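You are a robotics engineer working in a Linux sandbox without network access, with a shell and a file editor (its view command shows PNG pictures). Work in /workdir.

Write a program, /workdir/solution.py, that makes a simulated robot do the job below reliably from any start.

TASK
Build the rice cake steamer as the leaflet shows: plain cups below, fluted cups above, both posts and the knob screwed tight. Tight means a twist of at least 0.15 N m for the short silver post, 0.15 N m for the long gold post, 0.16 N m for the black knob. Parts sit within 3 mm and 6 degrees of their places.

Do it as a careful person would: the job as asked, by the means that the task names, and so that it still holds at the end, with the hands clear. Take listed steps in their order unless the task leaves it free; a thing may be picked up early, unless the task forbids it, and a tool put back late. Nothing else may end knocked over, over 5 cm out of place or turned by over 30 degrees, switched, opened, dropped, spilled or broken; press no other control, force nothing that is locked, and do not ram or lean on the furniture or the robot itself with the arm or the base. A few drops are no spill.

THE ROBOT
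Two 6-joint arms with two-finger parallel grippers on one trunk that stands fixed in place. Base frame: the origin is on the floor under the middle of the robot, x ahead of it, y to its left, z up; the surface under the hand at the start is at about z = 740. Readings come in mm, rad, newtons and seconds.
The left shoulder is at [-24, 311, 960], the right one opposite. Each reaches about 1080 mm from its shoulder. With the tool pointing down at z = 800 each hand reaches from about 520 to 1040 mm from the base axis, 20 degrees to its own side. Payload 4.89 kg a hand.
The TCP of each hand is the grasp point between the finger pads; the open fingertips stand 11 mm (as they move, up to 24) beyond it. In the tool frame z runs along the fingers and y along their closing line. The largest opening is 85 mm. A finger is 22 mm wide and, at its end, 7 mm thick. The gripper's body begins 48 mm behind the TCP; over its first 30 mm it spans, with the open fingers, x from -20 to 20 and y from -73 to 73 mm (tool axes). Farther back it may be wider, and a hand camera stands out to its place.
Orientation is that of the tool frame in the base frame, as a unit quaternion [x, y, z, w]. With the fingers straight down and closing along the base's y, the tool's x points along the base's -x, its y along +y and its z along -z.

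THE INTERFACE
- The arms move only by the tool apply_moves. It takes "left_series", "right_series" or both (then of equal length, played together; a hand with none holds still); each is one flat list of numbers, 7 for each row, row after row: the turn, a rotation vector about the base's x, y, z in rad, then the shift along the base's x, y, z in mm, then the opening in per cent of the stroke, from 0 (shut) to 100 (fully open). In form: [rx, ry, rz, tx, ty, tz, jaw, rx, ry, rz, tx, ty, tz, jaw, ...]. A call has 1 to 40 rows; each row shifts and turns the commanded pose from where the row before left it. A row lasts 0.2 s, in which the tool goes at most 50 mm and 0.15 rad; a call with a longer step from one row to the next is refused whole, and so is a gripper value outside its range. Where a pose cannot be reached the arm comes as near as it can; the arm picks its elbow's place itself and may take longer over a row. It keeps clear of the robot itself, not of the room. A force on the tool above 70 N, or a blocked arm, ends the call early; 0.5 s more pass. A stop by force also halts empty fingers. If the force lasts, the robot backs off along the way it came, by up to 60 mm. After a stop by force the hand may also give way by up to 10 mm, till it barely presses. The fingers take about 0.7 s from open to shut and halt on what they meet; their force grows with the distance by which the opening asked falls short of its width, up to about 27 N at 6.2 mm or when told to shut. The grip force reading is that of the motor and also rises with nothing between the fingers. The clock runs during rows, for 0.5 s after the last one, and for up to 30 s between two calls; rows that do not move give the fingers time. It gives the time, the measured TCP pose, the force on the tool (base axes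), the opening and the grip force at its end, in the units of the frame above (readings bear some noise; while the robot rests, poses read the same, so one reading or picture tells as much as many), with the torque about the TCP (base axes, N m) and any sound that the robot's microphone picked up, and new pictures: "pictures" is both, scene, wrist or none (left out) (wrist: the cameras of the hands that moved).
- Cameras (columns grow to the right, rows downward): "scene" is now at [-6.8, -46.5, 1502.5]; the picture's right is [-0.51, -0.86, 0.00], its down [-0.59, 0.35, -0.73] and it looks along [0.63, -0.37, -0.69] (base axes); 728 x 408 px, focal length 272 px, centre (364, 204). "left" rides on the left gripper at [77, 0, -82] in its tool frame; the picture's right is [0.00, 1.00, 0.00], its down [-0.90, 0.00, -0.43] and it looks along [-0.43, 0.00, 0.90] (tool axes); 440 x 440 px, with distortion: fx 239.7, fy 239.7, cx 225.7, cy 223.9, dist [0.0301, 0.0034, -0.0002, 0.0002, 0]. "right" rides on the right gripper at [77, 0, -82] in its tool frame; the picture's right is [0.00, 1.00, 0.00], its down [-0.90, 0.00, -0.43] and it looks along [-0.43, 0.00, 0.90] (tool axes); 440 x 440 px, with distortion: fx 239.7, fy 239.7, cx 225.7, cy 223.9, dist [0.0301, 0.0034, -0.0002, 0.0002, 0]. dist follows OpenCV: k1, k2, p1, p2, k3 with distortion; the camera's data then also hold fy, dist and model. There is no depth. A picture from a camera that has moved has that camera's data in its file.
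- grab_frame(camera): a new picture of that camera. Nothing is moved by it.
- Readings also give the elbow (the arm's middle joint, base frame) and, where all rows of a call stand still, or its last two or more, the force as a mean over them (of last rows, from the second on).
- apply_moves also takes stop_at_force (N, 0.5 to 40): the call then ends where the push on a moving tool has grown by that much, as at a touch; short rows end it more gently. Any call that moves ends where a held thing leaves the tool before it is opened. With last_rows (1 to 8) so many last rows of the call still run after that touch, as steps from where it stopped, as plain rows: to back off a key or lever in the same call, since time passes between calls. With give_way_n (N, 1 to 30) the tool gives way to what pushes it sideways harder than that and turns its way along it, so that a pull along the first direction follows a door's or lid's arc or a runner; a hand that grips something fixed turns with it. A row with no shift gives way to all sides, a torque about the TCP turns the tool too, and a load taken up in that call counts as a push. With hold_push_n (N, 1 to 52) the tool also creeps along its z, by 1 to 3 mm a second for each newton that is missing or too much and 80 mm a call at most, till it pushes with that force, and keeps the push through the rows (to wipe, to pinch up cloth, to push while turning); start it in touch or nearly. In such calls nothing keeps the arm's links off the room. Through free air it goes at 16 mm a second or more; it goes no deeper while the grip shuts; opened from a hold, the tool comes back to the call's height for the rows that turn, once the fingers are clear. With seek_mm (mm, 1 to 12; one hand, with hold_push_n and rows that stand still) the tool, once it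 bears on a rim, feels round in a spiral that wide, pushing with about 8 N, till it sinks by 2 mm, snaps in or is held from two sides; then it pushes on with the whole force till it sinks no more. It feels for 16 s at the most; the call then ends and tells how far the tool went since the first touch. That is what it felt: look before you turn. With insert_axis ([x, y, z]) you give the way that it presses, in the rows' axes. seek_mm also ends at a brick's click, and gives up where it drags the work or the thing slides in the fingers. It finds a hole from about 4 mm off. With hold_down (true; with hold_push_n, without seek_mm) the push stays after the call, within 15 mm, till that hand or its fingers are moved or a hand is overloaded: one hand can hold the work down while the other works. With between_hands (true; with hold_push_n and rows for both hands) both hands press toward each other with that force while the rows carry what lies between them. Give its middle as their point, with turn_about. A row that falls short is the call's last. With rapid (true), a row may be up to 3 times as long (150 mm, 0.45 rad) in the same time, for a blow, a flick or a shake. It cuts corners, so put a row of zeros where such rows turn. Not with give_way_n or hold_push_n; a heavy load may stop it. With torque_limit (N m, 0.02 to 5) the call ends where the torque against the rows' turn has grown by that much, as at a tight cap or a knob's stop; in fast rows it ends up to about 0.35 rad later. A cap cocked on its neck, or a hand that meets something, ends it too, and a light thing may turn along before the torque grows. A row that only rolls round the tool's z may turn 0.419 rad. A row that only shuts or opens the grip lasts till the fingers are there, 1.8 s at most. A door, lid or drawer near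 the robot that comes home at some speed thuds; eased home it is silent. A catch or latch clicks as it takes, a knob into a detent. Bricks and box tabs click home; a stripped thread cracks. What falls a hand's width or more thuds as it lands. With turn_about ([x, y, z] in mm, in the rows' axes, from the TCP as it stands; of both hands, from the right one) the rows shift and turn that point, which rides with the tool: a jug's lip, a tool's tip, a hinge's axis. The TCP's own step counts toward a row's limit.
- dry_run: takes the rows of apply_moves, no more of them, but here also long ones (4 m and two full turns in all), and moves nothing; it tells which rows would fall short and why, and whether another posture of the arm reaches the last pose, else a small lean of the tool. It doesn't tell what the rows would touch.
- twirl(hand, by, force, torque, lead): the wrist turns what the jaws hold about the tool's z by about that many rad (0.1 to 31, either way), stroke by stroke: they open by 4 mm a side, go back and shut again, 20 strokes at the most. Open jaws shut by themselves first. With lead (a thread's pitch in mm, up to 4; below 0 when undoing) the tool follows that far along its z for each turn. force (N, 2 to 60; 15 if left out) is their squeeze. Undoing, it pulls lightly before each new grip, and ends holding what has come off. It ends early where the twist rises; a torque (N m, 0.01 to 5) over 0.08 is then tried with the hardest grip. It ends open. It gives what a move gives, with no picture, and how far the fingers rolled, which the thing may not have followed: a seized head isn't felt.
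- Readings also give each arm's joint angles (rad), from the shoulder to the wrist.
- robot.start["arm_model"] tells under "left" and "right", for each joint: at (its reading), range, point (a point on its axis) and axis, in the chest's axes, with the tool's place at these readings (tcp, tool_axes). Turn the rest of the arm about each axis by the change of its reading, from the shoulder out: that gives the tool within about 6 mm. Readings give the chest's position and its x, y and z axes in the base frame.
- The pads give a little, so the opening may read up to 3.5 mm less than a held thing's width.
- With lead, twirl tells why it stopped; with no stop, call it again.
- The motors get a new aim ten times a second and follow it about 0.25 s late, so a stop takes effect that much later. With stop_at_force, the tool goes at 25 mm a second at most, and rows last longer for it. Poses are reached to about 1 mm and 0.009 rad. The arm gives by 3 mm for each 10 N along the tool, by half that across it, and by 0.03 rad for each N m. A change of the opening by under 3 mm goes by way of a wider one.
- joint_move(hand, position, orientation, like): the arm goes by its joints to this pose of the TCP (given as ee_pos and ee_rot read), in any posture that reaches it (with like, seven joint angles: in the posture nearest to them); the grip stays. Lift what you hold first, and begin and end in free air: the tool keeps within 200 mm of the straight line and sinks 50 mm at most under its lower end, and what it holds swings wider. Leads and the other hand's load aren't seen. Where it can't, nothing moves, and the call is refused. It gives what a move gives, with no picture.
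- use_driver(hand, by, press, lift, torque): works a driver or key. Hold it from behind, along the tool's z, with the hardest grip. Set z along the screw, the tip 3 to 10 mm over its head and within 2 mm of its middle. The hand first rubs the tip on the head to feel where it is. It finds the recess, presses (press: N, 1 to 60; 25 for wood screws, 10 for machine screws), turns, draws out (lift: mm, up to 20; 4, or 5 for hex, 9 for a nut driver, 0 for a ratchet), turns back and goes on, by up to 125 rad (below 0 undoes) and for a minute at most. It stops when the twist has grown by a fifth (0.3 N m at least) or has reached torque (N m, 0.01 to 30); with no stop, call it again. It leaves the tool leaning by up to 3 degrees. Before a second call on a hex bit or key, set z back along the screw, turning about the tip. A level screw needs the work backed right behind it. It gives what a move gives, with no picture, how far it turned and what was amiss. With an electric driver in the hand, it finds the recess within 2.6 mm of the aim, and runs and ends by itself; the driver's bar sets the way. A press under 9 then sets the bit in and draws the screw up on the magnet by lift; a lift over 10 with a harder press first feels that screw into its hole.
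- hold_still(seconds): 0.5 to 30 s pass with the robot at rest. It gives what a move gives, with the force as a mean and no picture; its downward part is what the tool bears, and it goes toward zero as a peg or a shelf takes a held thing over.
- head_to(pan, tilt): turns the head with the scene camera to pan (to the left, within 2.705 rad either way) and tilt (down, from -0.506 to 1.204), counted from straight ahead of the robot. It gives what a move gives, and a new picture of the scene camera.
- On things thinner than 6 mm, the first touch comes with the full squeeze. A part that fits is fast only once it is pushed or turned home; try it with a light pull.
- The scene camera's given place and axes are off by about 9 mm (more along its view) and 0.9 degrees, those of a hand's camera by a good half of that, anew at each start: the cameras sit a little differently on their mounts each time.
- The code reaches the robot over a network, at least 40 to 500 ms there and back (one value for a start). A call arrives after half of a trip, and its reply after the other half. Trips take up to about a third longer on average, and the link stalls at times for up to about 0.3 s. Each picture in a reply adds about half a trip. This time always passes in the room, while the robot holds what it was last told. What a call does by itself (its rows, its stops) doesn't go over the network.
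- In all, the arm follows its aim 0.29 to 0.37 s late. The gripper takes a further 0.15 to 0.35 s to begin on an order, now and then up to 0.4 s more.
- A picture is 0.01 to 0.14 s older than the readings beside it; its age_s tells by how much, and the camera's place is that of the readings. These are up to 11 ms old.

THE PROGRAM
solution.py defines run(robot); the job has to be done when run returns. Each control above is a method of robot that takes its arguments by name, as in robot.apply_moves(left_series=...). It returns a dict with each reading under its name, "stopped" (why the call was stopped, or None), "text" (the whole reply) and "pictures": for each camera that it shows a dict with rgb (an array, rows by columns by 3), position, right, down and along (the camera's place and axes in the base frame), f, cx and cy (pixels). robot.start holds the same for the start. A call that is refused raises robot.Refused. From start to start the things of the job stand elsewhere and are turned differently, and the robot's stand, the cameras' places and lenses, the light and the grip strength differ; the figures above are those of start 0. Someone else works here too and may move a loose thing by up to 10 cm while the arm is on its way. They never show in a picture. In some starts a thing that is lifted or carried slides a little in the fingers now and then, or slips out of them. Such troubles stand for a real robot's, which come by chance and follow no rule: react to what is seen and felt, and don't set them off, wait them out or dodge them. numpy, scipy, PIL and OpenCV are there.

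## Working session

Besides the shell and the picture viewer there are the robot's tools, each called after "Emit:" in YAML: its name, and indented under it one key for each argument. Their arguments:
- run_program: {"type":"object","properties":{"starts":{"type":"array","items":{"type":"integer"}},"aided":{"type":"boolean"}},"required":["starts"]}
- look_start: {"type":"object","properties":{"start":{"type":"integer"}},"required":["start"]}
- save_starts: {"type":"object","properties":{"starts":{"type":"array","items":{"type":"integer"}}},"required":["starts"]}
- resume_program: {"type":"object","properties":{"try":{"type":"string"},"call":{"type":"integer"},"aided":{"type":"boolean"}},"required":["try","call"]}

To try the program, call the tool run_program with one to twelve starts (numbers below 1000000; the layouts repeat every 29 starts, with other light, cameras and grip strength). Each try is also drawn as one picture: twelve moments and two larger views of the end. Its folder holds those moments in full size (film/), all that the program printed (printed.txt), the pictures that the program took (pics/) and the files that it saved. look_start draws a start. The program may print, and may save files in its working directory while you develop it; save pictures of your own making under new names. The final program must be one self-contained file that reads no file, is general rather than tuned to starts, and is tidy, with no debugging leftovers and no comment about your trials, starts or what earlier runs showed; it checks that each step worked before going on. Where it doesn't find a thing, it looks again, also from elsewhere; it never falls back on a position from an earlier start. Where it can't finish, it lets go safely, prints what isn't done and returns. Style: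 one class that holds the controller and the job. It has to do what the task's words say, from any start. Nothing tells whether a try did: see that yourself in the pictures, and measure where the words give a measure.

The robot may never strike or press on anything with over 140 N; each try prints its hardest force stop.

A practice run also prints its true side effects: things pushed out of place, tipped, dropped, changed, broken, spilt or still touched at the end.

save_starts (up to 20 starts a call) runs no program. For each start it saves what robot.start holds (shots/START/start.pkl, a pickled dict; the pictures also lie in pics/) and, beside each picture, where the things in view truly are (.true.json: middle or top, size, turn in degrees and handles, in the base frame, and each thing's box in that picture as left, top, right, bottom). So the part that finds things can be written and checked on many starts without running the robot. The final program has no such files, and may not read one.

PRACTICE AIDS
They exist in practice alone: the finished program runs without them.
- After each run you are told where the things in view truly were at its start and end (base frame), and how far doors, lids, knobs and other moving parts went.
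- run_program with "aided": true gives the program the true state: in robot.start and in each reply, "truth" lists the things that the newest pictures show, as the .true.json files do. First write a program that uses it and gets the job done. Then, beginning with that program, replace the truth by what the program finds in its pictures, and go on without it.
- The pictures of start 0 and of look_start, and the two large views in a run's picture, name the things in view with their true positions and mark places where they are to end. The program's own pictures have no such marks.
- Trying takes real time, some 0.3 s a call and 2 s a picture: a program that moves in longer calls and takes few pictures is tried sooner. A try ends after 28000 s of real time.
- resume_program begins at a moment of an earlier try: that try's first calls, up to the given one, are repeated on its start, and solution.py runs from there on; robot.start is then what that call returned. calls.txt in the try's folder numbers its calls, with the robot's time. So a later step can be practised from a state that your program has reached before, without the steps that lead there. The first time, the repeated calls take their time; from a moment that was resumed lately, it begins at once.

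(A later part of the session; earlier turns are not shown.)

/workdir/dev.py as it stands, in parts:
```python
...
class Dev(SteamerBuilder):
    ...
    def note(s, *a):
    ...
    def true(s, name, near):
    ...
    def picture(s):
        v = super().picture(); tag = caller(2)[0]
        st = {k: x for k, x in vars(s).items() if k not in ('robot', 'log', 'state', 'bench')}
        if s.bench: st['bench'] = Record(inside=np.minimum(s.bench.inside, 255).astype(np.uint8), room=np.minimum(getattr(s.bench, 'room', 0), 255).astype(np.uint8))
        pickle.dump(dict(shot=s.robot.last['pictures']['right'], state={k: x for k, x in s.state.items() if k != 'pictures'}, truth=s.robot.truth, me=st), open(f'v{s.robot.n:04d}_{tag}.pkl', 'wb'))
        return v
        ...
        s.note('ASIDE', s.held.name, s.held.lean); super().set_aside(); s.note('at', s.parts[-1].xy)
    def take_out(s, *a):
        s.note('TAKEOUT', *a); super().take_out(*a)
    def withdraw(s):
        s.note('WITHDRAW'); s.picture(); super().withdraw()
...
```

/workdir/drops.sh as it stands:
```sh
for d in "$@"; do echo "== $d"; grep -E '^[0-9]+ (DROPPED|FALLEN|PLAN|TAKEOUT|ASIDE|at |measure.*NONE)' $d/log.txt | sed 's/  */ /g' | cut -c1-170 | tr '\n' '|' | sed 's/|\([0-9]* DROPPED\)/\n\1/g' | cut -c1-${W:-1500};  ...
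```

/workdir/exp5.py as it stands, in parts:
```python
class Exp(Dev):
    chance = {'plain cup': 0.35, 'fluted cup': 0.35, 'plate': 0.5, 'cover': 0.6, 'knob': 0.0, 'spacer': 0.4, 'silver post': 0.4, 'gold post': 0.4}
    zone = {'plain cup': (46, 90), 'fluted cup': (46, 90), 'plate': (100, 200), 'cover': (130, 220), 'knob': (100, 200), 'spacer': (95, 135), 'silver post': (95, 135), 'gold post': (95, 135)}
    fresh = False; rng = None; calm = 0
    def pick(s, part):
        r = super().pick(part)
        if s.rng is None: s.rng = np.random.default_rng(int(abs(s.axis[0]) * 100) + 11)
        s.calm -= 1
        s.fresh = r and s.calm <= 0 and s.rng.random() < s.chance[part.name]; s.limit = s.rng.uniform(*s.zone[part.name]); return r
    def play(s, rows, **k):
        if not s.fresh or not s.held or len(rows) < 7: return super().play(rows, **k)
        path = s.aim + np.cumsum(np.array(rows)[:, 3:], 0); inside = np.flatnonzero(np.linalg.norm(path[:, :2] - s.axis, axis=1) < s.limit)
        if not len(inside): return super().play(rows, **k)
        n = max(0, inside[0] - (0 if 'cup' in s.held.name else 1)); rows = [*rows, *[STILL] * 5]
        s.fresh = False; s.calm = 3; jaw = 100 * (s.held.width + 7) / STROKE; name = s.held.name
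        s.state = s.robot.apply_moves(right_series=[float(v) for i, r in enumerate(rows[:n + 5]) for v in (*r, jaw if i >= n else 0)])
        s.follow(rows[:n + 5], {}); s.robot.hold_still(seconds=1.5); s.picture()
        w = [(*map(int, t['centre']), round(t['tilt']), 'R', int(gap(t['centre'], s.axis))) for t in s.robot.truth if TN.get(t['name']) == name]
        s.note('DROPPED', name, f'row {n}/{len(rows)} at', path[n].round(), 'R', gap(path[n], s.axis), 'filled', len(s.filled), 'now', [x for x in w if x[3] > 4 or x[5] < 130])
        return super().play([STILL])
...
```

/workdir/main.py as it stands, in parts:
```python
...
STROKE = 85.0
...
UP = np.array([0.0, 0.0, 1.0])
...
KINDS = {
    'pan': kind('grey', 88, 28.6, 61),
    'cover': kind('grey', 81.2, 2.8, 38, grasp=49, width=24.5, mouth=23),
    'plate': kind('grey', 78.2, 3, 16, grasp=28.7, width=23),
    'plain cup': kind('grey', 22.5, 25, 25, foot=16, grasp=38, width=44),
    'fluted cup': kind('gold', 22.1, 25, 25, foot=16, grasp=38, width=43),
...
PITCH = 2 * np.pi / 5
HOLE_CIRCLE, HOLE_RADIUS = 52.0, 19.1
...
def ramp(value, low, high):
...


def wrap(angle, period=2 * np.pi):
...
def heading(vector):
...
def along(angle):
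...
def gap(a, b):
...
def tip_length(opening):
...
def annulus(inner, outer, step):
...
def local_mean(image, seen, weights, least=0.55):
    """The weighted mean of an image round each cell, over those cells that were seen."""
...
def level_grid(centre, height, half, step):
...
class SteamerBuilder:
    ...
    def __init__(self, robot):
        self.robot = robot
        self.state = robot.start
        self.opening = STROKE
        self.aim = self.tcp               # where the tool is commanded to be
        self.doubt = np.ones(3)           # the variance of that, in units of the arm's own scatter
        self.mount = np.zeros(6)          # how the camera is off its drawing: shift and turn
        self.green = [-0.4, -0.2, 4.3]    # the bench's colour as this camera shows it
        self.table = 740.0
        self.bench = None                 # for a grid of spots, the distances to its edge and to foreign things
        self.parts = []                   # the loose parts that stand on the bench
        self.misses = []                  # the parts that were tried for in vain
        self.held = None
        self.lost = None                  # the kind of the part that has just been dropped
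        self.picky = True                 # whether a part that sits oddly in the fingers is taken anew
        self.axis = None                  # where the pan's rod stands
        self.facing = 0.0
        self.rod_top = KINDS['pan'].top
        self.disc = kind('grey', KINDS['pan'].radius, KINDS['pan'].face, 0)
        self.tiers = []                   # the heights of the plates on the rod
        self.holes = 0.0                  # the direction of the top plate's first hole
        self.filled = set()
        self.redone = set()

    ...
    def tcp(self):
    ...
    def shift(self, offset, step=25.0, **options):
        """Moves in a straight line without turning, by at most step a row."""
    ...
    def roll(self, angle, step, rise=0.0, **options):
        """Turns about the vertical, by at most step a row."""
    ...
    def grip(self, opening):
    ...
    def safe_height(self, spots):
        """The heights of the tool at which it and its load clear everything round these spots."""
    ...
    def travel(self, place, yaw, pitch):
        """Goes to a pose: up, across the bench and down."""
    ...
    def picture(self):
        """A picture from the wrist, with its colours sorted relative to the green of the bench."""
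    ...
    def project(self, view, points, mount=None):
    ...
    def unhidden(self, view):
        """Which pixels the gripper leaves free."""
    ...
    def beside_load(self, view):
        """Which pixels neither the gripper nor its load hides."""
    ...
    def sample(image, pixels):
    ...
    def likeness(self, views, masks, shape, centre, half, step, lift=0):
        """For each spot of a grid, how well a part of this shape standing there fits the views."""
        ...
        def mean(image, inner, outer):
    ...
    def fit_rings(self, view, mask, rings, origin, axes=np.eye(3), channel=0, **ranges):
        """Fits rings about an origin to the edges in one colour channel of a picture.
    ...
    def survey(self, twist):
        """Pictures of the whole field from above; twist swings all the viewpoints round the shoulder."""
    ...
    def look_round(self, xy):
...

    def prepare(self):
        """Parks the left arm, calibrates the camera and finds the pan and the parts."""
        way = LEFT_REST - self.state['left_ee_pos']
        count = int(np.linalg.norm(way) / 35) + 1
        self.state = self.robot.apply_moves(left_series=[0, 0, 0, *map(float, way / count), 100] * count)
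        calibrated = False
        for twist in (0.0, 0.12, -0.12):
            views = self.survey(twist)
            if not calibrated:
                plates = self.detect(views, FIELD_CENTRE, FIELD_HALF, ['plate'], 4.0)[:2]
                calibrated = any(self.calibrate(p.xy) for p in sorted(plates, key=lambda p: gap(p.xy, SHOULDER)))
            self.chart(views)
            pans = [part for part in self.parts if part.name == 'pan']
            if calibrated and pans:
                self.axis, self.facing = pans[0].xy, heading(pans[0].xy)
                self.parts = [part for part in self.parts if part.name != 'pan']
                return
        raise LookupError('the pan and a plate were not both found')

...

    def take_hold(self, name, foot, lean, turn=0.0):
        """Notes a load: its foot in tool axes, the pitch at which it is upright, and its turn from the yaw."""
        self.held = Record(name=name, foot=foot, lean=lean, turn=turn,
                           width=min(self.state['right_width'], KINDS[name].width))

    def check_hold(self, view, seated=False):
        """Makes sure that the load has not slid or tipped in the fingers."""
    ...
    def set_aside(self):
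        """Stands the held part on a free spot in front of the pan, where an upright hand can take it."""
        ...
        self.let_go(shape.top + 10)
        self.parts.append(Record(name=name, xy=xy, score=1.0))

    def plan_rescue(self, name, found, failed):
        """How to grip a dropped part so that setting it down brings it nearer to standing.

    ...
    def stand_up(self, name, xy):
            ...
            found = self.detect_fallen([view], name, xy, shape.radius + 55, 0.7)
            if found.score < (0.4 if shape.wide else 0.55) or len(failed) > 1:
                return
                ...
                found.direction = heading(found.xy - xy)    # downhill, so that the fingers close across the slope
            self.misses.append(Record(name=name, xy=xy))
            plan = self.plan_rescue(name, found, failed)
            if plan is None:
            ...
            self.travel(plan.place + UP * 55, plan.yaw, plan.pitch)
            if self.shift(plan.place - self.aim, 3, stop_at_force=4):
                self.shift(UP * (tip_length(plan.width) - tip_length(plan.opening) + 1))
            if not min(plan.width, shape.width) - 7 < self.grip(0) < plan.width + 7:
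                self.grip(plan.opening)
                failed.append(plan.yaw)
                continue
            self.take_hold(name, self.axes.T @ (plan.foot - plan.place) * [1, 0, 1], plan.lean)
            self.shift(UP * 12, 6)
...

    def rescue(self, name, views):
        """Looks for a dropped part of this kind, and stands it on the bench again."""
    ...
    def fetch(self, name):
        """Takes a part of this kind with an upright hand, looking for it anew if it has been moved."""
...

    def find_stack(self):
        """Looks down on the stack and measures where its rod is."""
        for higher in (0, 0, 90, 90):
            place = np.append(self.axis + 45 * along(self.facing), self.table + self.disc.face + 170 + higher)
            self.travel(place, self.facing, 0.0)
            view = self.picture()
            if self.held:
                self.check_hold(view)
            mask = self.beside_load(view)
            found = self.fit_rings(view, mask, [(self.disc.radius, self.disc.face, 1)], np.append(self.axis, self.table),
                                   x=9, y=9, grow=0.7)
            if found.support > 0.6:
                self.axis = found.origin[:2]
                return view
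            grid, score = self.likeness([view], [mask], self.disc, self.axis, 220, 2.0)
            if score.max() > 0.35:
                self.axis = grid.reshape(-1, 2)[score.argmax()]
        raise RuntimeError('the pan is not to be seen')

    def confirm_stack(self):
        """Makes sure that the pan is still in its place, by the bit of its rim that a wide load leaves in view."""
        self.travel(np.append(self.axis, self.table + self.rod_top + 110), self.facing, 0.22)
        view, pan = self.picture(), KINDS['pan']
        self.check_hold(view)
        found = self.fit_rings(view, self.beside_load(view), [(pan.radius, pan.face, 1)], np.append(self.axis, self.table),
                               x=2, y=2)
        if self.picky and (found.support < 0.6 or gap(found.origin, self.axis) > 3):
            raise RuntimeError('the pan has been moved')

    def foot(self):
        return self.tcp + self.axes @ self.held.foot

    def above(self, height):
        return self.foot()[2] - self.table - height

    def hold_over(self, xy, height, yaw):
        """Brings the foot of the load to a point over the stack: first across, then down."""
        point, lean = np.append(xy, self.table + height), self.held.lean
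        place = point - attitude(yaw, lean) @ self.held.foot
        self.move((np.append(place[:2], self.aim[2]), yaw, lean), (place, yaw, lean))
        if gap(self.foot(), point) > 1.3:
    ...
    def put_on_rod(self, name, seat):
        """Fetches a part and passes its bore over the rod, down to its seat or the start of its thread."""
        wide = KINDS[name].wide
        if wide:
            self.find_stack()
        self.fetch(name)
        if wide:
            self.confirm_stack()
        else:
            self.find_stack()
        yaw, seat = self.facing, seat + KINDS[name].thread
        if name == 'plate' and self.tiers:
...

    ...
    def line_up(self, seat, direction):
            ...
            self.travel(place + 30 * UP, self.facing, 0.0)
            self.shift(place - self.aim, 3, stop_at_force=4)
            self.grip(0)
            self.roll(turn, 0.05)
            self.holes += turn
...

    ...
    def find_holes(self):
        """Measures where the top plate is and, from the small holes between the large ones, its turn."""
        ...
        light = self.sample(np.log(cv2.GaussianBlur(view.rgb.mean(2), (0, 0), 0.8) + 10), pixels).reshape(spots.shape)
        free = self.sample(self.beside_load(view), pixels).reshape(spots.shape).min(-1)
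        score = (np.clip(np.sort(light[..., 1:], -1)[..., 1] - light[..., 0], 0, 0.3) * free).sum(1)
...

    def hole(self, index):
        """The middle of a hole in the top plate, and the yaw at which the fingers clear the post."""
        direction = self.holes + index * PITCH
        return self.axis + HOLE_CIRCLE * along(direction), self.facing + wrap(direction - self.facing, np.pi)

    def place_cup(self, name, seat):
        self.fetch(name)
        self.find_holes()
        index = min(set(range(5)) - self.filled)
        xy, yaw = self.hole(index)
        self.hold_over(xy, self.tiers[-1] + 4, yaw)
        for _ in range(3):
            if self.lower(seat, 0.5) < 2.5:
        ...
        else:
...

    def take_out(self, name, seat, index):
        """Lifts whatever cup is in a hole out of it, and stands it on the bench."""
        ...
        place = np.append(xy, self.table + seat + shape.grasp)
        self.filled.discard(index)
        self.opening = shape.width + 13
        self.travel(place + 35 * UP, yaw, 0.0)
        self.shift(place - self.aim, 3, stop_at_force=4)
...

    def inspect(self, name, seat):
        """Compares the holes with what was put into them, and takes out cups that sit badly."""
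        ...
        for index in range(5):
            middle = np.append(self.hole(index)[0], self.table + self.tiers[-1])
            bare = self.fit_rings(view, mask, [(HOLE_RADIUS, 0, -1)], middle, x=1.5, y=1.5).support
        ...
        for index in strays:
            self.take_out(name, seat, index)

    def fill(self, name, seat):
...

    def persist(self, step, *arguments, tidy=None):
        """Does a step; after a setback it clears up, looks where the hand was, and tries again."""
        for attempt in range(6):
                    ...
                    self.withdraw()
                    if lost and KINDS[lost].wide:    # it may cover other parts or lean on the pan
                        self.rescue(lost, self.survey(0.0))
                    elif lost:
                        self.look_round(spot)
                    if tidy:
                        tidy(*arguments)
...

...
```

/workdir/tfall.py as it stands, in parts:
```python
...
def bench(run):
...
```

Emit:
run_program:
  starts: [2,11,28,26,4,13]
  aided: true

```text
start 2: the program ran to its end; ended at 1478 s after 710 calls; force stops 0; side effects: none; picture: runs/025_start2/film.png
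truly, at the start (base frame, mm): steamer water pan middle [767.0, -534.0, 770.0], turned -135.0 degrees; red spacer middle [825.0, -368.0, 752.0], turned -131.0 degrees; five-hole plate middle [933.0, -417.0, 748.0], turned -135.0 degrees; plain silver cup middle [575.0, -432.0, 753.0], turned -99.0 degrees; plain silver cup middle [655.0, -403.0, 753.0], turned -58.0 degrees; plain silver cup middle [485.0, -649.0, 753.0], turned 39.0 degrees; plain silver cup middle [565.0, -852.0, 753.0], turned 171.0 degrees; plain silver cup middle [546.0, -569.0, 753.0], turned 126.0 degrees; five-hole plate middle [884.0, -226.0, 748.0], turned -110.0 degrees; fluted gold cup middle [617.0, -491.0, 753.0], turned 142.0 degrees; fluted gold cup middle [427.0, -725.0, 753.0], turned 75.0 degrees; fluted gold cup middle [484.0, -501.0, 753.0], turned 135.0 degrees; fluted gold cup middle [446.0, -590.0, 753.0], turned -123.0 degrees; fluted gold cup middle [326.0, -671.0, 753.0], turned 84.0 degrees; cone drip cover middle [626.0, -704.0, 759.0], turned 135.0 degrees; short silver post middle [783.0, -340.0, 771.0], turned 15.0 degrees
truly, at the end (base frame, mm): steamer water pan middle [777.0, -525.0, 770.0], turned -141.0 degrees; five-hole plate middle [778.0, -525.0, 830.0], turned 170.0 degrees; plain silver cup middle [753.0, -479.0, 774.0], turned -87.0 degrees; plain silver cup middle [726.0, -534.0, 773.0], turned 161.0 degrees; five-hole plate middle [777.0, -524.0, 780.0], turned -116.0 degrees; fluted gold cup middle [756.0, -478.0, 823.0], turned 115.0 degrees; fluted gold cup middle [727.0, -532.0, 824.0], turned 132.0 degrees; cone drip cover middle [778.0, -524.0, 879.0], turned 122.0 degrees; long gold post middle [777.0, -525.0, 874.0], turned -162.0 degrees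; black knob middle [777.0, -525.0, 910.0], turned -161.0 degrees; leaflet middle [927.0, -698.0, 873.0], turned -135.0 degrees
Setback: the spacer slipped out of the fingers.
Setback: the plain cup slipped out of the fingers.
Setback: the plain cup does not go into its hole.
Setback: the plain cup slipped out of the fingers.
Setback: the plain cup does not go into its hole.
Setback: the plate slipped out of the fingers.
Setback: the fluted cup slipped out of the fingers.
Setback: the fluted cup slipped out of the fingers.
Setback: the fluted cup slipped out of the fingers.
Setback: the fluted cup slipped out of the fingers.
The steamer is built.

start 11: the program ran to its end; ended at 774 s after 363 calls; force stops 0; side effects: none; picture: runs/025_start11/film.png
truly, at the start (base frame, mm): steamer water pan middle [680.0, -557.0, 770.0], turned -135.0 degrees; red spacer middle [556.0, -353.0, 752.0], turned 82.0 degrees; five-hole plate middle [863.0, -375.0, 748.0], turned -133.0 degrees; plain silver cup middle [507.0, -411.0, 753.0], turned 15.0 degrees; plain silver cup middle [442.0, -482.0, 753.0], turned 147.0 degrees; plain silver cup middle [402.0, -543.0, 753.0], turned 161.0 degrees; plain silver cup middle [466.0, -848.0, 753.0], turned 173.0 degrees; plain silver cup middle [283.0, -635.0, 753.0], turned -48.0 degrees; five-hole plate middle [724.0, -233.0, 748.0], turned 126.0 degrees; fluted gold cup middle [580.0, -464.0, 753.0], turned -24.0 degrees; fluted gold cup middle [520.0, -507.0, 753.0], turned 147.0 degrees; fluted gold cup middle [438.0, -620.0, 753.0], turned 143.0 degrees; fluted gold cup middle [390.0, -669.0, 753.0], turned -59.0 degrees; fluted gold cup middle [352.0, -751.0, 753.0], turned 134.0 degrees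; cone drip cover middle [537.0, -719.0, 759.0], turned -49.0 degrees; short silver post middle [663.0, -384.0, 771.0], turned 30.0 degrees
truly, at the end (base frame, mm): steamer water pan middle [701.0, -546.0, 770.0], turned -138.0 degrees; red spacer middle [701.0, -546.0, 760.0], turned 30.0 degrees; five-hole plate middle [863.0, -375.0, 748.0], turned -133.0 degrees; plain silver cup middle [662.0, -512.0, 774.0], turned 14.0 degrees; plain silver cup middle [722.0, -498.0, 773.0], turned 68.0 degrees; plain silver cup middle [657.0, -573.0, 775.0], turned -102.0 degrees; plain silver cup middle [645.0, -303.0, 753.0], turned -173.0 degrees; plain silver cup middle [753.0, -550.0, 775.0], turned -13.0 degrees; five-hole plate middle [702.0, -546.0, 780.0], turned 121.0 degrees; fluted gold cup middle [580.0, -464.0, 753.0], turned -24.0 degrees; fluted gold cup middle [520.0, -507.0, 753.0], turned 147.0 degrees; fluted gold cup middle [390.0, -669.0, 753.0], turned -59.0 degrees; fluted gold cup middle [352.0, -751.0, 753.0], turned 134.0 degrees; cone drip cover middle [537.0, -719.0, 759.0], turned -49.0 degrees; short silver post middle [701.0, -546.0, 819.0], turned 18.0 degrees; long gold post middle [771.0, -474.0, 776.0], turned -5.0 degrees
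Setback: the spacer slipped out of the fingers.
Setback: the plain cup slipped out of the fingers.
Setback: the plain cup does not go into its hole.
Setback: the plain cup slipped out of the fingers.
Given up: no plain cup could be picked up. Not done: plain cup, plate, gold post, fluted cup, cover, knob.

start 28: the program ran to its end; ended at 1509 s after 722 calls; force stops 0; side effects: none; picture: runs/025_start28/film.png
truly, at the start (base frame, mm): steamer water pan middle [743.0, -496.0, 770.0], turned -140.0 degrees; red spacer middle [773.0, -330.0, 752.0], turned 27.0 degrees; five-hole plate middle [898.0, -382.0, 748.0], turned -135.0 degrees; plain silver cup middle [572.0, -351.0, 753.0], turned -137.0 degrees; plain silver cup middle [381.0, -567.0, 753.0], turned -47.0 degrees; plain silver cup middle [464.0, -479.0, 753.0], turned -88.0 degrees; plain silver cup middle [348.0, -681.0, 753.0], turned 14.0 degrees; plain silver cup middle [276.0, -650.0, 753.0], turned 45.0 degrees; five-hole plate middle [849.0, -191.0, 748.0], turned -110.0 degrees; fluted gold cup middle [612.0, -411.0, 753.0], turned 113.0 degrees; fluted gold cup middle [703.0, -346.0, 753.0], turned -128.0 degrees; fluted gold cup middle [550.0, -513.0, 753.0], turned 158.0 degrees; fluted gold cup middle [493.0, -566.0, 753.0], turned 151.0 degrees; fluted gold cup middle [435.0, -757.0, 753.0], turned 58.0 degrees; cone drip cover middle [580.0, -675.0, 759.0], turned -49.0 degrees; short silver post middle [651.0, -288.0, 771.0], turned 3.0 degrees
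truly, at the end (base frame, mm): steamer water pan middle [735.0, -493.0, 770.0], turned -143.0 degrees; red spacer middle [735.0, -493.0, 760.0], turned 33.0 degrees; five-hole plate middle [735.0, -494.0, 830.0], turned -150.0 degrees; plain silver cup middle [702.0, -532.0, 773.0], turned -11.0 degrees; plain silver cup middle [688.0, -473.0, 773.0], turned -82.0 degrees; plain silver cup middle [740.0, -441.0, 775.0], turned -49.0 degrees; plain silver cup middle [763.0, -538.0, 775.0], turned -19.0 degrees; five-hole plate middle [736.0, -493.0, 780.0], turned -149.0 degrees; fluted gold cup middle [605.0, -397.0, 753.0], turned -146.0 degrees; fluted gold cup middle [700.0, -532.0, 825.0], turned -94.0 degrees; fluted gold cup middle [785.0, -483.0, 825.0], turned -156.0 degrees; fluted gold cup middle [689.0, -469.0, 837.0], turned 148.0 degrees; fluted gold cup middle [740.0, -442.0, 823.0], turned -6.0 degrees; cone drip cover middle [580.0, -675.0, 759.0], turned -49.0 degrees; short silver post middle [735.0, -493.0, 819.0], turned -42.0 degrees; long gold post middle [735.0, -493.0, 874.0], turned -174.0 degrees
Setback: the plate slipped out of the fingers.
Setback: the plain cup slipped out of the fingers.
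Setback: the plain cup does not go into its hole.
Setback: the plate slipped out of the fingers.
Setback: the fluted cup slipped out of the fingers.
Setback: the fluted cup does not go into its hole.
Setback: the fluted cup slipped out of the fingers.
Setback: the fluted cup slipped out of the fingers.
Setback: the fluted cup slipped out of the fingers.
Given up: no fluted cup could be picked up. Not done: fluted cup, cover, knob.

start 26: the program ran to its end; ended at 1027 s after 467 calls; force stops 0; side effects: none; picture: runs/025_start26/film.png
truly, at the start (base frame, mm): steamer water pan middle [782.0, -468.0, 770.0], turned -138.0 degrees; red spacer middle [701.0, -197.0, 752.0], turned 64.0 degrees; five-hole plate middle [939.0, -324.0, 748.0], turned -140.0 degrees; plain silver cup middle [569.0, -355.0, 753.0], turned 137.0 degrees; plain silver cup middle [497.0, -503.0, 753.0], turned -40.0 degrees; plain silver cup middle [632.0, -282.0, 753.0], turned 23.0 degrees; plain silver cup middle [395.0, -548.0, 753.0], turned 53.0 degrees; plain silver cup middle [474.0, -579.0, 753.0], turned -39.0 degrees; five-hole plate middle [852.0, -151.0, 748.0], turned -137.0 degrees; fluted gold cup middle [642.0, -396.0, 753.0], turned 68.0 degrees; fluted gold cup middle [579.0, -466.0, 753.0], turned 118.0 degrees; fluted gold cup middle [714.0, -329.0, 753.0], turned 48.0 degrees; fluted gold cup middle [431.0, -670.0, 753.0], turned -72.0 degrees; fluted gold cup middle [337.0, -617.0, 753.0], turned -156.0 degrees; cone drip cover middle [619.0, -654.0, 759.0], turned 136.0 degrees; short silver post middle [517.0, -436.0, 771.0], turned 152.0 degrees
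truly, at the end (base frame, mm): steamer water pan middle [782.0, -469.0, 770.0], turned -139.0 degrees; red spacer middle [782.0, -469.0, 760.0], turned 63.0 degrees; five-hole plate middle [783.0, -469.0, 830.0], turned -144.0 degrees; plain silver cup middle [733.0, -452.0, 775.0], turned 151.0 degrees; plain silver cup middle [751.0, -511.0, 775.0], turned 2.0 degrees; plain silver cup middle [813.0, -511.0, 774.0], turned 38.0 degrees; plain silver cup middle [782.0, -417.0, 775.0], turned -82.0 degrees; five-hole plate middle [782.0, -469.0, 780.0], turned -144.0 degrees; fluted gold cup middle [733.0, -453.0, 823.0], turned 71.0 degrees; fluted gold cup middle [783.0, -417.0, 825.0], turned -7.0 degrees; fluted gold cup middle [786.0, -436.0, 849.0], turned 34.0 degrees; fluted gold cup middle [752.0, -511.0, 825.0], turned -75.0 degrees; fluted gold cup middle [832.0, -453.0, 824.0], turned -107.0 degrees; cone drip cover middle [619.0, -654.0, 759.0], turned 136.0 degrees; long gold post middle [782.0, -469.0, 874.0], turned -129.0 degrees; black knob middle [734.0, -260.0, 752.0], turned 97.0 degrees
Setback: the plain cup slipped out of the fingers.
Setback: the plain cup does not go into its hole.
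Setback: the gold post slipped out of the fingers.
Setback: the fluted cup slipped out of the fingers.
Setback: the fluted cup slipped out of the fingers.
Given up: no fluted cup could be picked up. Not done: fluted cup, cover, knob.

start 4: the program ran to its end; ended at 708 s after 292 calls; force stops 0; side effects: none; picture: runs/025_start4/film.png
truly, at the start (base frame, mm): steamer water pan middle [770.0, -497.0, 770.0], turned -134.0 degrees; red spacer middle [922.0, -260.0, 752.0], turned -63.0 degrees; five-hole plate middle [1053.0, -313.0, 748.0], turned 132.0 degrees; plain silver cup middle [615.0, -388.0, 753.0], turned 84.0 degrees; plain silver cup middle [512.0, -422.0, 753.0], turned -7.0 degrees; plain silver cup middle [741.0, -263.0, 753.0], turned 161.0 degrees; plain silver cup middle [436.0, -506.0, 753.0], turned -164.0 degrees; plain silver cup middle [391.0, -570.0, 753.0], turned -160.0 degrees; five-hole plate middle [854.0, -105.0, 748.0], turned 146.0 degrees; fluted gold cup middle [708.0, -345.0, 753.0], turned -153.0 degrees; fluted gold cup middle [595.0, -468.0, 753.0], turned 138.0 degrees; fluted gold cup middle [315.0, -630.0, 753.0], turned -101.0 degrees; fluted gold cup middle [509.0, -539.0, 753.0], turned -38.0 degrees; fluted gold cup middle [409.0, -671.0, 753.0], turned -71.0 degrees; cone drip cover middle [614.0, -640.0, 759.0], turned 140.0 degrees; short silver post middle [953.0, -366.0, 771.0], turned 137.0 degrees
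truly, at the end (base frame, mm): steamer water pan middle [770.0, -498.0, 770.0], turned -134.0 degrees; red spacer middle [770.0, -498.0, 760.0], turned -62.0 degrees; five-hole plate middle [1053.0, -313.0, 748.0], turned 132.0 degrees; plain silver cup middle [745.0, -473.0, 799.0], turned 86.0 degrees; plain silver cup middle [720.0, -484.0, 774.0], turned 13.0 degrees; plain silver cup middle [741.0, -541.0, 775.0], turned -110.0 degrees; plain silver cup middle [769.0, -446.0, 775.0], turned 139.0 degrees; plain silver cup middle [820.0, -481.0, 773.0], turned -70.0 degrees; five-hole plate middle [771.0, -498.0, 780.0], turned 145.0 degrees; fluted gold cup middle [708.0, -345.0, 753.0], turned -153.0 degrees; fluted gold cup middle [595.0, -468.0, 753.0], turned 138.0 degrees; fluted gold cup middle [315.0, -630.0, 753.0], turned -101.0 degrees; fluted gold cup middle [509.0, -539.0, 753.0], turned -38.0 degrees; fluted gold cup middle [409.0, -671.0, 753.0], turned -71.0 degrees; cone drip cover middle [614.0, -640.0, 759.0], turned 140.0 degrees; short silver post middle [770.0, -498.0, 819.0], turned 76.0 degrees
Setback: the plain cup slipped out of the fingers.
Given up: no plain cup could be picked up. Not done: plain cup, plate, gold post, fluted cup, cover, knob.

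start 13: the program ran to its end; ended at 992 s after 486 calls; force stops 0; side effects: none; picture: runs/025_start13/film.png
truly, at the start (base frame, mm): steamer water pan middle [728.0, -498.0, 770.0], turned -131.0 degrees; red spacer middle [721.0, -304.0, 752.0], turned -89.0 degrees; five-hole plate middle [898.0, -382.0, 748.0], turned -135.0 degrees; plain silver cup middle [536.0, -379.0, 753.0], turned -178.0 degrees; plain silver cup middle [493.0, -447.0, 753.0], turned -104.0 degrees; plain silver cup middle [429.0, -493.0, 753.0], turned 163.0 degrees; plain silver cup middle [342.0, -591.0, 753.0], turned -29.0 degrees; plain silver cup middle [367.0, -671.0, 753.0], turned -54.0 degrees; five-hole plate middle [849.0, -191.0, 748.0], turned -110.0 degrees; fluted gold cup middle [581.0, -460.0, 753.0], turned -137.0 degrees; fluted gold cup middle [493.0, -560.0, 753.0], turned 169.0 degrees; fluted gold cup middle [439.0, -776.0, 753.0], turned -159.0 degrees; fluted gold cup middle [298.0, -702.0, 753.0], turned 140.0 degrees; fluted gold cup middle [430.0, -607.0, 753.0], turned -134.0 degrees; cone drip cover middle [595.0, -650.0, 759.0], turned 135.0 degrees; short silver post middle [660.0, -396.0, 771.0], turned -140.0 degrees
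truly, at the end (base frame, mm): steamer water pan middle [729.0, -498.0, 770.0], turned -133.0 degrees; red spacer middle [730.0, -498.0, 760.0], turned -91.0 degrees; five-hole plate middle [730.0, -499.0, 830.0], turned -176.0 degrees; plain silver cup middle [682.0, -518.0, 775.0], turned -121.0 degrees; plain silver cup middle [734.0, -550.0, 775.0], turned 104.0 degrees; plain silver cup middle [696.0, -458.0, 774.0], turned -76.0 degrees; five-hole plate middle [730.0, -498.0, 780.0], turned -104.0 degrees; fluted gold cup middle [757.0, -454.0, 825.0], turned 135.0 degrees; fluted gold cup middle [780.0, -511.0, 825.0], turned -180.0 degrees; fluted gold cup middle [681.0, -518.0, 824.0], turned -103.0 degrees; fluted gold cup middle [696.0, -459.0, 825.0], turned 171.0 degrees; fluted gold cup middle [733.0, -550.0, 831.0], turned -176.0 degrees; cone drip cover middle [595.0, -650.0, 759.0], turned 135.0 degrees; short silver post middle [729.0, -498.0, 819.0], turned -145.0 degrees; long gold post middle [729.0, -498.0, 874.0], turned -115.0 degrees; black knob middle [647.0, -285.0, 752.0], turned 104.0 degrees
Setback: the plate slipped out of the fingers.
Setback: the plain cup slipped out of the fingers.
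Setback: the fluted cup slipped out of the fingers.
Given up: no fluted cup could be picked up. Not done: fluted cup, cover, knob.
```

```bash
cd /workdir; W=1100 bash drops.sh runs/025* | sed 's/ measure [a-z]* [a-z]* \[[^]]*\] NONE[^|]*/ none/g; s/ true \[[^]]*\]//g' | cut -c1-520
```

```text
== runs/025_start11
33 DROPPED spacer row 5/19 at [ 602. -421. 848.] R 157.60 filled 0 now []
135 DROPPED plain cup row 9/20 at [ 634. -576. 907.] R 50.41 filled 1 now [(660, -581, 788, 2, 'R', 30), (735, -560, 775, 1, 'R', 53)]|142 TAKEOUT plain cup 22.50 3|146 TAKEOUT plain cup 22.50 4|197 ASIDE plain cup 0.00|201 at [ 684. -384.]|203 TAKEOUT plain cup 22.50 3|207 ASIDE plain cup 0.00|211 at [ 564. -376.]
236 DROPPED plain cup row 6/17 at [ 707. -475. 904.] R 70.75 filled 4 now [(662, -512, 774, 0, 'R', 51), (722, -498, 773, 2, 'R', 52), (657, -573, 775, 2, 'R', 51), (688,|255 FALLEN plain cup lying 0.54 48.00 [ 238. -782.] 2|257 FALLEN plain cup lying 0.55 46.20 [ 241. -786.7] 2|257 PLAN 0.02 0.00 3.79|263 FALLEN plain cup lying 0.48 29.40 [ 237. -782.3] 2|275 FALLEN plain cup upturned 0.72 0.00 [ 688. -370.] 2|277 FALLEN plain cup upturned 0.84 0.00 [ 686.8 -369.1] 180|277 PLAN -0.00 0.61 13.61|281 ASIDE plain cup

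== runs/025_start13
52 DROPPED plate row 6/20 at [ 804. -304. 846.] R 207.94 filled 0 now []|67 FALLEN plate heaped 0.87 0.00 [ 800. -312.] 1|69 FALLEN plate heaped 0.87 0.00 [ 802.6 -312.2] 1|69 PLAN 0.18 0.00 7.93|73 ASIDE plate 0.00|77 at [ 816. -188.]
183 DROPPED plain cup row 8/19 at [ 681. -499. 904.] R 48.13 filled 3 now [(685, -500, 788, 0, 'R', 43), (756, -453, 773, 1, 'R', 52), (780, -509, 775, 1, 'R', 52), (695,|190 TAKEOUT plain cup 22.50 3|228 FALLEN plain cup upturned 0.71 0.00 [ 524. -548.] 180|230 FALLEN plain cup upturned 0.79 0.00 [ 522.8 -547.1] 180|230 PLAN 0.26 0.61 13.61|234 ASIDE plain cup -0.71|239 at [ 612. -384.]|242 FALLEN plain cup lying 0.80 21.00 [ 605.9 -379.6] 74|242 PLAN -2.78 0.61 13.61|247 ASIDE plain cup -0.71|251 at [ 692. -340.]
363 DROPPED fluted cup row 11/22 at [ 699. -540. 962.] R 52.68 filled 0 now [(711, -538, 838, 0, 'R', 44)]|370 TAKEOUT fluted cup 72.50 4|445 FALLEN fluted cup lying 0.11 216.00 [ 372. -744.] 27|457 FALLEN fluted cup lying 0.14 48.00 [ 374. -742.] 27|469 FALLEN fluted cup lying 0.06 228.00 [ 500. -872.] 27|481 FALLEN fluted cup lying 0.12 216.00 [ 374. -744.] 27|

== runs/025_start2
33 DROPPED spacer row 4/17 at [ 822. -396. 860.] R 146.13 filled 0 now []
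130 DROPPED plain cup row 10/21 at [ 732. -580. 911.] R 57.32 filled 0 now [(737, -578, 788, 0, 'R', 52)]|137 TAKEOUT plain cup 22.50 4|201 ASIDE plain cup 0.00|205 at [ 596. -568.]|207 TAKEOUT plain cup 22.50 4
221 DROPPED plain cup row 7/18 at [ 716. -561. 904.] R 64.16 filled 3 now [(804, -490, 774, 0, 'R', 51), (743, -488, 775, 1, 'R', 52), (770, -583, 781, 27, 'R', 51), (722|228 TAKEOUT plain cup 22.50 3|232 TAKEOUT plain cup 22.50 4|236 ASIDE plain cup 0.00|240 at [ 588. -568.]|258 ASIDE plain cup -0.00|262 at [ 588. -568.]|264 TAKEOUT plain cup 22.50 3|268 ASIDE plain cup 0.00|272 at [ 652. -416.]
314 DROPPED plate row 6/17 at [ 872. -459. 920.] R 116.95 filled 5 now [(880, -461, 773, 19, 'R', 122), (775, -525, 780, 0, 'R', 0)]|329 FALLEN plate heaped 0.75 0.00 [ 880. -466.] 19|331 FALLEN plate heaped 0.89 0.00 [ 870. -464.1] 19|331 PLAN 0.33 0.00 7.83|336 ASIDE plate 0.00|340 at [ 856. -320.]
424 DROPPED fluted cup row 16/27 at [ 759. -564. 975.] R 42.58 filled 0 now [(763, -562, 838, 0, 'R', 39)]|431 TAKEOUT fluted cup 72.50 4|449 TAKEOUT fluted cup 72.50 4|453 ASIDE fluted cup 0.00|457 at [ 652. -420.]
510 DROPPED fluted cup row 8/19 at [ 729. -483. 961.] R 64.52 filled 3 now [(749, -484, 824, 5, 'R', 50), (809, -487, 823, 0, 'R', 50), (825, -546, 825, 1, 'R', 51), (788|519 none|539 none|553 FALLEN fluted cup lying 0.55 36.00 [ 798. -396.] 5|555 FALLEN fluted cup lying 0.66 306.60 [ 795.1 -410.1] 180|555 PLAN -1.72 0.00 7.44|559 ASIDE fluted cup 0.00|563 at [ 844. -356.]|565 FALLEN fluted cup upturned 0.88 0.00 [ 836.9 -354.7] 180|565 PLAN -0.00 0.61 13.61|569 ASIDE fluted cup -0.72|588 FALLEN fluted cup lying 0.

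== runs/025_start26
133 DROPPED plain cup row 10/21 at [ 739. -494. 919.] R 51.46 filled 2 now [(743, -496, 788, 0, 'R', 48), (833, -451, 774, 1, 'R', 52), (783, -416, 775, 0, 'R', 52)]|140 TAKEOUT plain cup 22.50 3|176 ASIDE plain cup -0.00|180 at [ 792. -308.]|182 TAKEOUT plain cup 22.50 3|186 ASIDE plain cup 0.00|190 at [ 664. -268.]
246 DROPPED gold post row 6/19 at [ 646. -517. 910.] R 144.83 filled 5 now []
324 DROPPED fluted cup row 14/25 at [ 768. -517. 970.] R 50.26 filled 1 now [(763, -519, 838, 0, 'R', 53), (833, -453, 824, 2, 'R', 52)]|331 TAKEOUT fluted cup 72.50 3|356 ASIDE fluted cup -0.90|360 at [ 616. -496.]
385 DROPPED fluted cup row 9/19 at [ 787. -440. 976.] R 29.69 filled 3 now [(733, -454, 823, 1, 'R', 52), (783, -417, 825, 4, 'R', 52), (786, -437, 849, 2, 'R', 32), (753|392 TAKEOUT fluted cup 72.50 3|396 ASIDE fluted cup 0.00|400 at [ 628. -512.]|426 FALLEN fluted cup lying 0.15 48.00 [ 306. -610.] 1|438 FALLEN fluted cup lying 0.16 228.00 [ 306. -608.] 1|450 FALLEN fluted cup heaped 0.06 0.00 [ 796. -820.] 2|462 FALLEN fluted cup lying 0.16 48.00 [ 308. -610.] 1|

== runs/025_start28
48 DROPPED plate row 8/20 at [ 782. -382. 874.] R 120.71 filled 0 now [(794, -363, 767, 12, 'R', 142)]|63 FALLEN plate heaped 0.72 0.00 [ 792. -364.] 12|65 FALLEN plate heaped 0.67 0.00 [ 791.8 -368.4] 12|65 PLAN 1.13 0.00 -3.34|70 ASIDE plate 0.00|74 at [ 824. -200.]
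138 DROPPED plain cup row 16/27 at [ 726. -535. 926.] R 42.79 filled 0 now [(736, -528, 788, 0, 'R', 33)]|145 TAKEOUT plain cup 22.50 3|149 TAKEOUT plain cup 22.50 4|212 ASIDE plain cup -0.00|216 at [ 636. -300.]|218 TAKEOUT plain cup 22.50 3|222 ASIDE plain cup 0.00|226 at [ 768. -296.]
267 DROPPED plate row 5/17 at [ 868. -402. 904.] R 158.72 filled 5 now [(738, -492, 780, 0, 'R', 0)]|282 FALLEN plate heaped 0.94 0.00 [ 872. -402.] 0|284 FALLEN plate heaped 0.97 0.00 [ 871.8 -402.2] 0
366 DROPPED fluted cup row 10/21 at [ 705. -530. 963.] R 47.45 filled 0 now [(677, -382, 753, 0, 'R', 125), (717, -528, 838, 0, 'R', 39)]|373 TAKEOUT fluted cup 72.50 3|377 TAKEOUT fluted cup 72.50 4|429 ASIDE fluted cup -0.90|433 at [ 568. -472.]|453 ASIDE fluted cup 0.00|457 at [ 576. -532.]|459 TAKEOUT fluted cup 72.50 3|463 ASIDE fluted cup 0.00|467 at [ 584. -448.]
477 DROPPED fluted cup row 8/19 at [ 673. -481. 964.] R 63.55 filled 3 now [(688, -472, 823, 6, 'R', 51), (785, -483, 825, 0, 'R', 51), (618, -501, 758, 74, 'R', 117), (7|501 none|510 none|526 FALLEN fluted cup lying 0.65 180.00 [ 608. -500.] 74|528 FALLEN fluted cup lying 0.84 180.60 [ 606.5 -501.5] 74|528 PLAN 0.01 0.61 13.61|532 ASIDE fluted cup -0.72|537 at [ 604. -400.]
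547 DROPPED fluted cup row 8/19 at [ 684. -456. 963.] R 63.06 filled 4 now [(687, -473, 823, 2, 'R', 51), (700, -532, 825, 0, 'R', 51), (785, -483, 825, 0, 'R', 51), (687|554 TAKEOUT fluted cup 72.50 2|558 ASIDE fluted cup 0.00|562 at [ 604. -400.]|564 none|568 none|582 FALLEN fluted cup heaped 0.69 0.00 [ 602. -402.] 0|584 FALLEN fluted cup heaped 0.89 0.00 [ 604. -400.7] 0|584 PLAN -0.26 0.00 7.97|588 ASIDE fluted cup 0.00|592 at [ 600. -328.]
602 DROPPED fluted cup row 9/20 at [ 717. -457. 964.] R 41.15 filled 3 now [(700, -532, 825, 0, 'R', 51), (785, -483, 825, 0, 'R', 51), (688, -468, 838, 102, 'R', 53), (7|609 TAKEOUT fluted cup 72.50 2|625 FALLEN fluted cup heaped 0.71 0.00 [ 598. -402.] 0|627 FALLEN fluted cup heaped 0.91 0.00 [ 604.2 -400.7] 0|627 PLAN -0.26 0.00 7.97|633 FALLEN fluted cup heaped 0.91 0.00 [ 604.1 -400.1] 0|633 PLAN 0.26 0.00 7.87|639 FALLEN fluted cup heaped 0.91 0.00 [ 603.3 -398.8] 0|651 FALLEN fluted cup lying 0.61 300.00 [ 6

== runs/025_start4
148 DROPPED plain cup row 7/18 at [ 737. -473. 904.] R 42.68 filled 3 now [(745, -473, 799, 11, 'R', 36), (720, -484, 774, 11, 'R', 52), (769, -446, 775, 1, 'R', 52), (82|175 none|189 FALLEN plain cup lying 0.49 192.00 [ 972. -320.] 1|191 FALLEN plain cup lying 0.57 189.00 [ 971.5 -321.9] 1|191 PLAN 0.16 0.61 1.33|197 FALLEN plain cup lying 0.57 189.00 [ 973.1 -322.4] 1|197 PLAN 0.16 0.61 -14.02|203 FALLEN plain cup lying 0.57 189.00 [ 971.9 -322.2] 1|205 none|219 FALLEN plain cup lying 0.52 108.00 [1014. -244.] 1|
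```

```bash
cd /workdir; grep -h "fit find_stack" runs/01[68]*/log.txt runs/02[13]*/log.txt | awk '$6>6 || $4<0.6' | wc -l; grep -H "fit find_stack" runs/018*/log.txt runs/02[13]*/log.txt | awk '$6>6 || $4<0.6' | cut -c1-110 | head; python3 - <<'E'
s=open('main.py').read()
def rep(a,b,n=1):
    global s
    assert s.count(a)==n,(a,s.count(a)); s=s.replace(a,b)
rep('''        self.tiers = []                   # the heights of the plates on the rod
''','''        self.last_look = None             # the stack as it was before the present part was fetched
        self.tiers = []                   # the heights of the plates on the rod
''')
rep('''    def take_hold(self, name, foot''','''    def close_at(self, place, width):
        """Lowers the open fingers to a place, or until they touch, and shuts them on a thing of about this width."""
        if self.shift(place - self.aim, 3, stop_at_force=4):
            self.shift(UP * (tip_length(width) - tip_length(self.opening) + 1))
        return self.grip(0)

    def take_hold(self, name, foot''')
rep('''        self.parts.append(Record(name=name, xy=xy, score=1.0))

    def plan_rescue''','''        self.parts.append(Record(name=name, xy=xy, score=1.0))
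        self.forget_misses(xy)

    def plan_rescue''')
rep('''    def prepare(self):''','''    def forget_misses(self, xy):
        self.misses = [miss for miss in self.misses if gap(miss.xy, xy) > 25]

    def prepare(self):''')
rep("else 0.55) or len(failed)","else 0.62) or len(failed)")
rep('''            self.misses.append(Record(name=name, xy=xy))
            plan = self.plan_rescue''','''            plan = self.plan_rescue''')
rep('''            if self.shift(plan.place - self.aim, 3, stop_at_force=4):
                self.shift(UP * (tip_length(plan.width) - tip_length(plan.opening) + 1))
            if not min(plan.width, shape.width) - 7 < self.grip(0) < plan.width + 7:
                self.grip(plan.opening)
                failed.append(plan.yaw)
                continue
''','''            if not min(plan.width, shape.width) - 7 < self.close_at(plan.place, plan.width) < plan.width + 7:
                self.grip(plan.opening)
                failed.append(plan.yaw)
                continue
            self.forget_misses(xy)
            self.misses.append(Record(name=name, xy=xy))
''')
a=s.index('    def find_stack(self)'); b=s.index('    def foot(self)')
s=s[:a]+'''    def find_stack(self):
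        """Looks down on the stack, with an empty hand, and measures where its rod is."""
        self.opening = STROKE
        for higher in (0, 0, 90, 90):
            place = np.append(self.axis + 45 * along(self.facing), self.table + self.disc.face + 170 + higher)
            self.travel(place, self.facing, 0.0)
            view = self.picture()
            mask = self.unhidden(view)
            found = self.fit_rings(view, mask, [(self.disc.radius, self.disc.face, 1)], np.append(self.axis, self.table),
                                   x=9, y=9, grow=0.7)
            if found.support > 0.6:
                moved, self.axis = gap(found.origin, self.axis), found.origin[:2]
                if moved < 3 and not higher:
                    view.axis, self.last_look = self.axis, view
                    return view
                continue
            grid, score = self.likeness([view], [mask], self.disc, self.axis, 220, 2.0)
            if score.max() > 0.35:
                self.axis = grid.reshape(-1, 2)[score.argmax()]
        raise RuntimeError('the pan is not to be seen')

    def bring_over(self, xy, yaw):
        """Carries the load to just above a spot of the stack, and makes sure that neither has shifted."""
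        if KINDS[self.held.name].wide:    # it hides all but the near rim of the pan, and that only if tipped
            disc, pose = KINDS['pan'], (np.append(xy, self.table + self.rod_top + 110), self.facing, 0.22)
        else:
            disc, pose = self.disc, (np.append(xy, self.safe_height([xy])), yaw, 0.0)
        self.travel(*pose)
        view = self.picture()
        self.check_hold(view)
        found = self.fit_rings(view, self.beside_load(view), [(disc.radius, disc.face, 1)], np.append(self.axis, self.table),
                               x=2, y=2)
        if self.picky and (found.support < 0.6 or gap(found.origin, self.axis) > 3):
            raise RuntimeError('the pan has been moved')

    def radial_yaw(self, xy):
        """The yaw at which the fingers clear the rod from a spot on the stack."""
        return self.facing + wrap(heading(xy - self.axis) - self.facing, np.pi)

    def find_stray(self, name):
        """Where a dropped part has changed the look of the stack, if it has."""
        shape, images, free = KINDS[name], [], 1.0
        for view in (self.last_look, self.find_stack()):
            grid = level_grid(view.axis, self.table + max(self.tiers, default=0) + min(shape.face, 25), 110, 1.0)
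            pixels = self.project(view, grid)
            images.append(self.sample(np.log(cv2.GaussianBlur(view.rgb, (0, 0), 1.0) + 15), pixels))
            free = free * self.sample(self.unhidden(view), pixels)
        before, after = images[0], images[1] - np.median(images[1] - images[0])
        change = np.maximum(after - cv2.dilate(before, None), cv2.erode(before, None) - after).max(-1)
        score = local_mean((free * ramp(change, 0.03, 0.1)).astype(np.float32), free, annulus(0, shape.radius + 1, 1.0))
        score *= np.abs(np.linalg.norm(grid[..., :2] - self.axis, axis=-1) - 52) < 30
        return grid[score > 0.9 * score.max()].mean(0)[:2] if score.max() > 0.25 else None

    def pluck(self, name, xy):
        """Feels for the topmost thing at a spot of the stack, takes it by its top and puts it on the bench."""
        shape, floor = KINDS[name], self.table + max(self.tiers, default=2)
        lowest = np.append(xy, floor + tip_length(shape.width) + 2)
        self.opening = 36
        self.travel(lowest + 55 * UP, self.radial_yaw(xy), 0.0)
        self.shift(lowest - self.aim, 2, stop_at_force=2.5)
        place = np.append(xy, max(lowest[2], self.tcp[2] - (5 if 'cup' in name else 12)))
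        self.shift(UP * 3)
        self.grip(min(max(shape.width, shape.top) + 14, STROKE))
        if self.close_at(place, shape.width) > 15:
            self.take_hold(name, UP * max(self.tcp[2] - floor, shape.grasp + 8), 0.0)
            self.shift(UP * 20, 4)
            self.set_aside()
        else:
            self.grip(36)

'''+s[b:]
rep('''        wide = KINDS[name].wide
        if wide:
            self.find_stack()
        self.fetch(name)
        if wide:
            self.confirm_stack()
        else:
            self.find_stack()
''','''        self.find_stack()
        self.fetch(name)
        self.bring_over(self.axis, self.facing)
''')
rep('''            self.shift(place - self.aim, 3, stop_at_force=4)
            self.grip(0)
            self.roll(turn, 0.05)''','''            self.close_at(place, shape.width)
            self.roll(turn, 0.05)''')
rep("free = self.sample(self.beside_load(view), pixels).reshape(spots.shape)","free = self.sample(self.unhidden(view), pixels).reshape(spots.shape)")
a=s.index('    def hole(self'); b=s.index('        self.hold_over(xy, self.tiers[-1] + 4, yaw)')
s=s[:a]+'''    def hole(self, index):
        return self.axis + HOLE_CIRCLE * along(self.holes + index * PITCH)

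    def place_cup(self, name, seat):
        """Puts a cup into the farthest empty hole, so that no cup is carried over another."""
        self.find_holes()
        self.fetch(name)
        index = max(set(range(5)) - self.filled, key=lambda i: gap(self.hole(i), self.tcp))
        xy = self.hole(index)
        yaw = self.radial_yaw(xy)
        self.bring_over(xy, yaw)
'''+s[b:]
a=s.index('    def take_out(self'); b=s.index('    def inspect(self')
s=s[:a]+s[b:]
rep("np.append(self.hole(index)[0], self.table","np.append(self.hole(index), self.table")
rep('''            self.take_out(name, seat, index)
''','''            self.filled.discard(index)
            self.pluck(name, self.hole(index))
''')
rep('''    def persist(self, step''','''    def recover(self, name, spot):
        """Looks for a part that was dropped near a spot, and clears it off the stack or off other parts."""
        if KINDS[name].wide:
            self.rescue(name, self.survey(0.0))
            return
        stray = self.find_stray(name)
        if stray is None:
            self.look_round(spot)
        else:
            self.pluck(name, stray)

    def persist(self, step''')
rep('''                    if lost and KINDS[lost].wide:    # it may cover other parts or lean on the pan
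                        self.rescue(lost, self.survey(0.0))
                    elif lost:
                        self.look_round(spot)
''','''                    if lost:
                        self.recover(lost, spot)
''')
rep("after a setback it clears up, looks where the hand was, and tries again.","after a setback it clears up and tries again.")
open('main.py','w').write(s)
d=open('dev.py').read()
d=d.replace('''    def take_out(s, *a):
        s.note('TAKEOUT', *a); super().take_out(*a)
''','''    def pluck(s, *a):
        s.note('TAKEOUT', *a); super().pluck(*a)
    def find_stray(s, name):
        r = super().find_stray(name); t = s.true(name, r) if r is not None else None
        s.note('STRAY', name, r, *(['true', t['centre'], t['tilt']] if t else [])); return r
''')
open('dev.py','w').write(d)
E
sed -i 's/DROPPED|FALLEN/DROPPED|STRAY|FALLEN/' drops.sh; python3 -c "import main"; wc -l main.py
```

```text
4
runs/018_start3/log.txt:32 fit find_stack 0.21 d 6.63 grow -0.04 err [ -5.4 -26.6]
runs/021_start9/log.txt:357 fit find_stack 0.55 d 0.53 grow 0.00 err [-1.4  0.1]
runs/021_start9/log.txt:359 fit find_stack 0.55 d 2.14 grow 0.00 err [-11.    5.6]
runs/021_start9/log.txt:449 fit find_stack 0.97 d 9.08 grow 0.34 err [-0.8 -0.2]
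1301 main.py
```

```bash
cd /workdir; python3 - <<'E'
s=open('main.py').read()
a='''                moved, self.axis = gap(found.origin, self.axis), found.origin[:2]
                if moved < 3 and not higher:
                    view.axis, self.last_look = self.axis, view
                    return view
                continue
'''
b='''                self.axis = view.axis = found.origin[:2]
                self.last_look = view
                return view
'''
assert a in s; s=s.replace(a,b); open('main.py','w').write(s)
d=open('dev.py').read()
d=d.replace("if k not in ('robot', 'log', 'state', 'bench')","if k not in ('robot', 'log', 'state', 'bench', 'last_look')")
open('dev.py','w').write(d)
e=open('exp5.py').read()
e=e.replace("zone = {'plain cup': (46, 90), 'fluted cup': (46, 90)","zone = {'plain cup': (52, 85), 'fluted cup': (52, 85)").replace("'spacer': (95, 135), 'silver post': (95, 135), 'gold post': (95, 135)","'spacer': (30, 110), 'silver post': (30, 110), 'gold post': (30, 110)").replace("'plain cup': 0.35, 'fluted cup': 0.35, 'plate': 0.5, 'cover': 0.6, 'knob': 0.0, 'spacer': 0.4, 'silver post': 0.4, 'gold post': 0.4","'plain cup': 0.35, 'fluted cup': 0.35, 'plate': 0.2, 'cover': 0.7, 'knob': 0.0, 'spacer': 0.6, 'silver post': 0.3, 'gold post': 0.3")
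e=e.replace("n = max(0, inside[0] - (0 if 'cup' in s.held.name else 1))","n = max(0, inside[0] - KINDS[s.held.name].wide)")
open('exp5.py','w').write(e)
E
cat main.py dev.py exp5.py > solution.py
```

```text
(no output)
```

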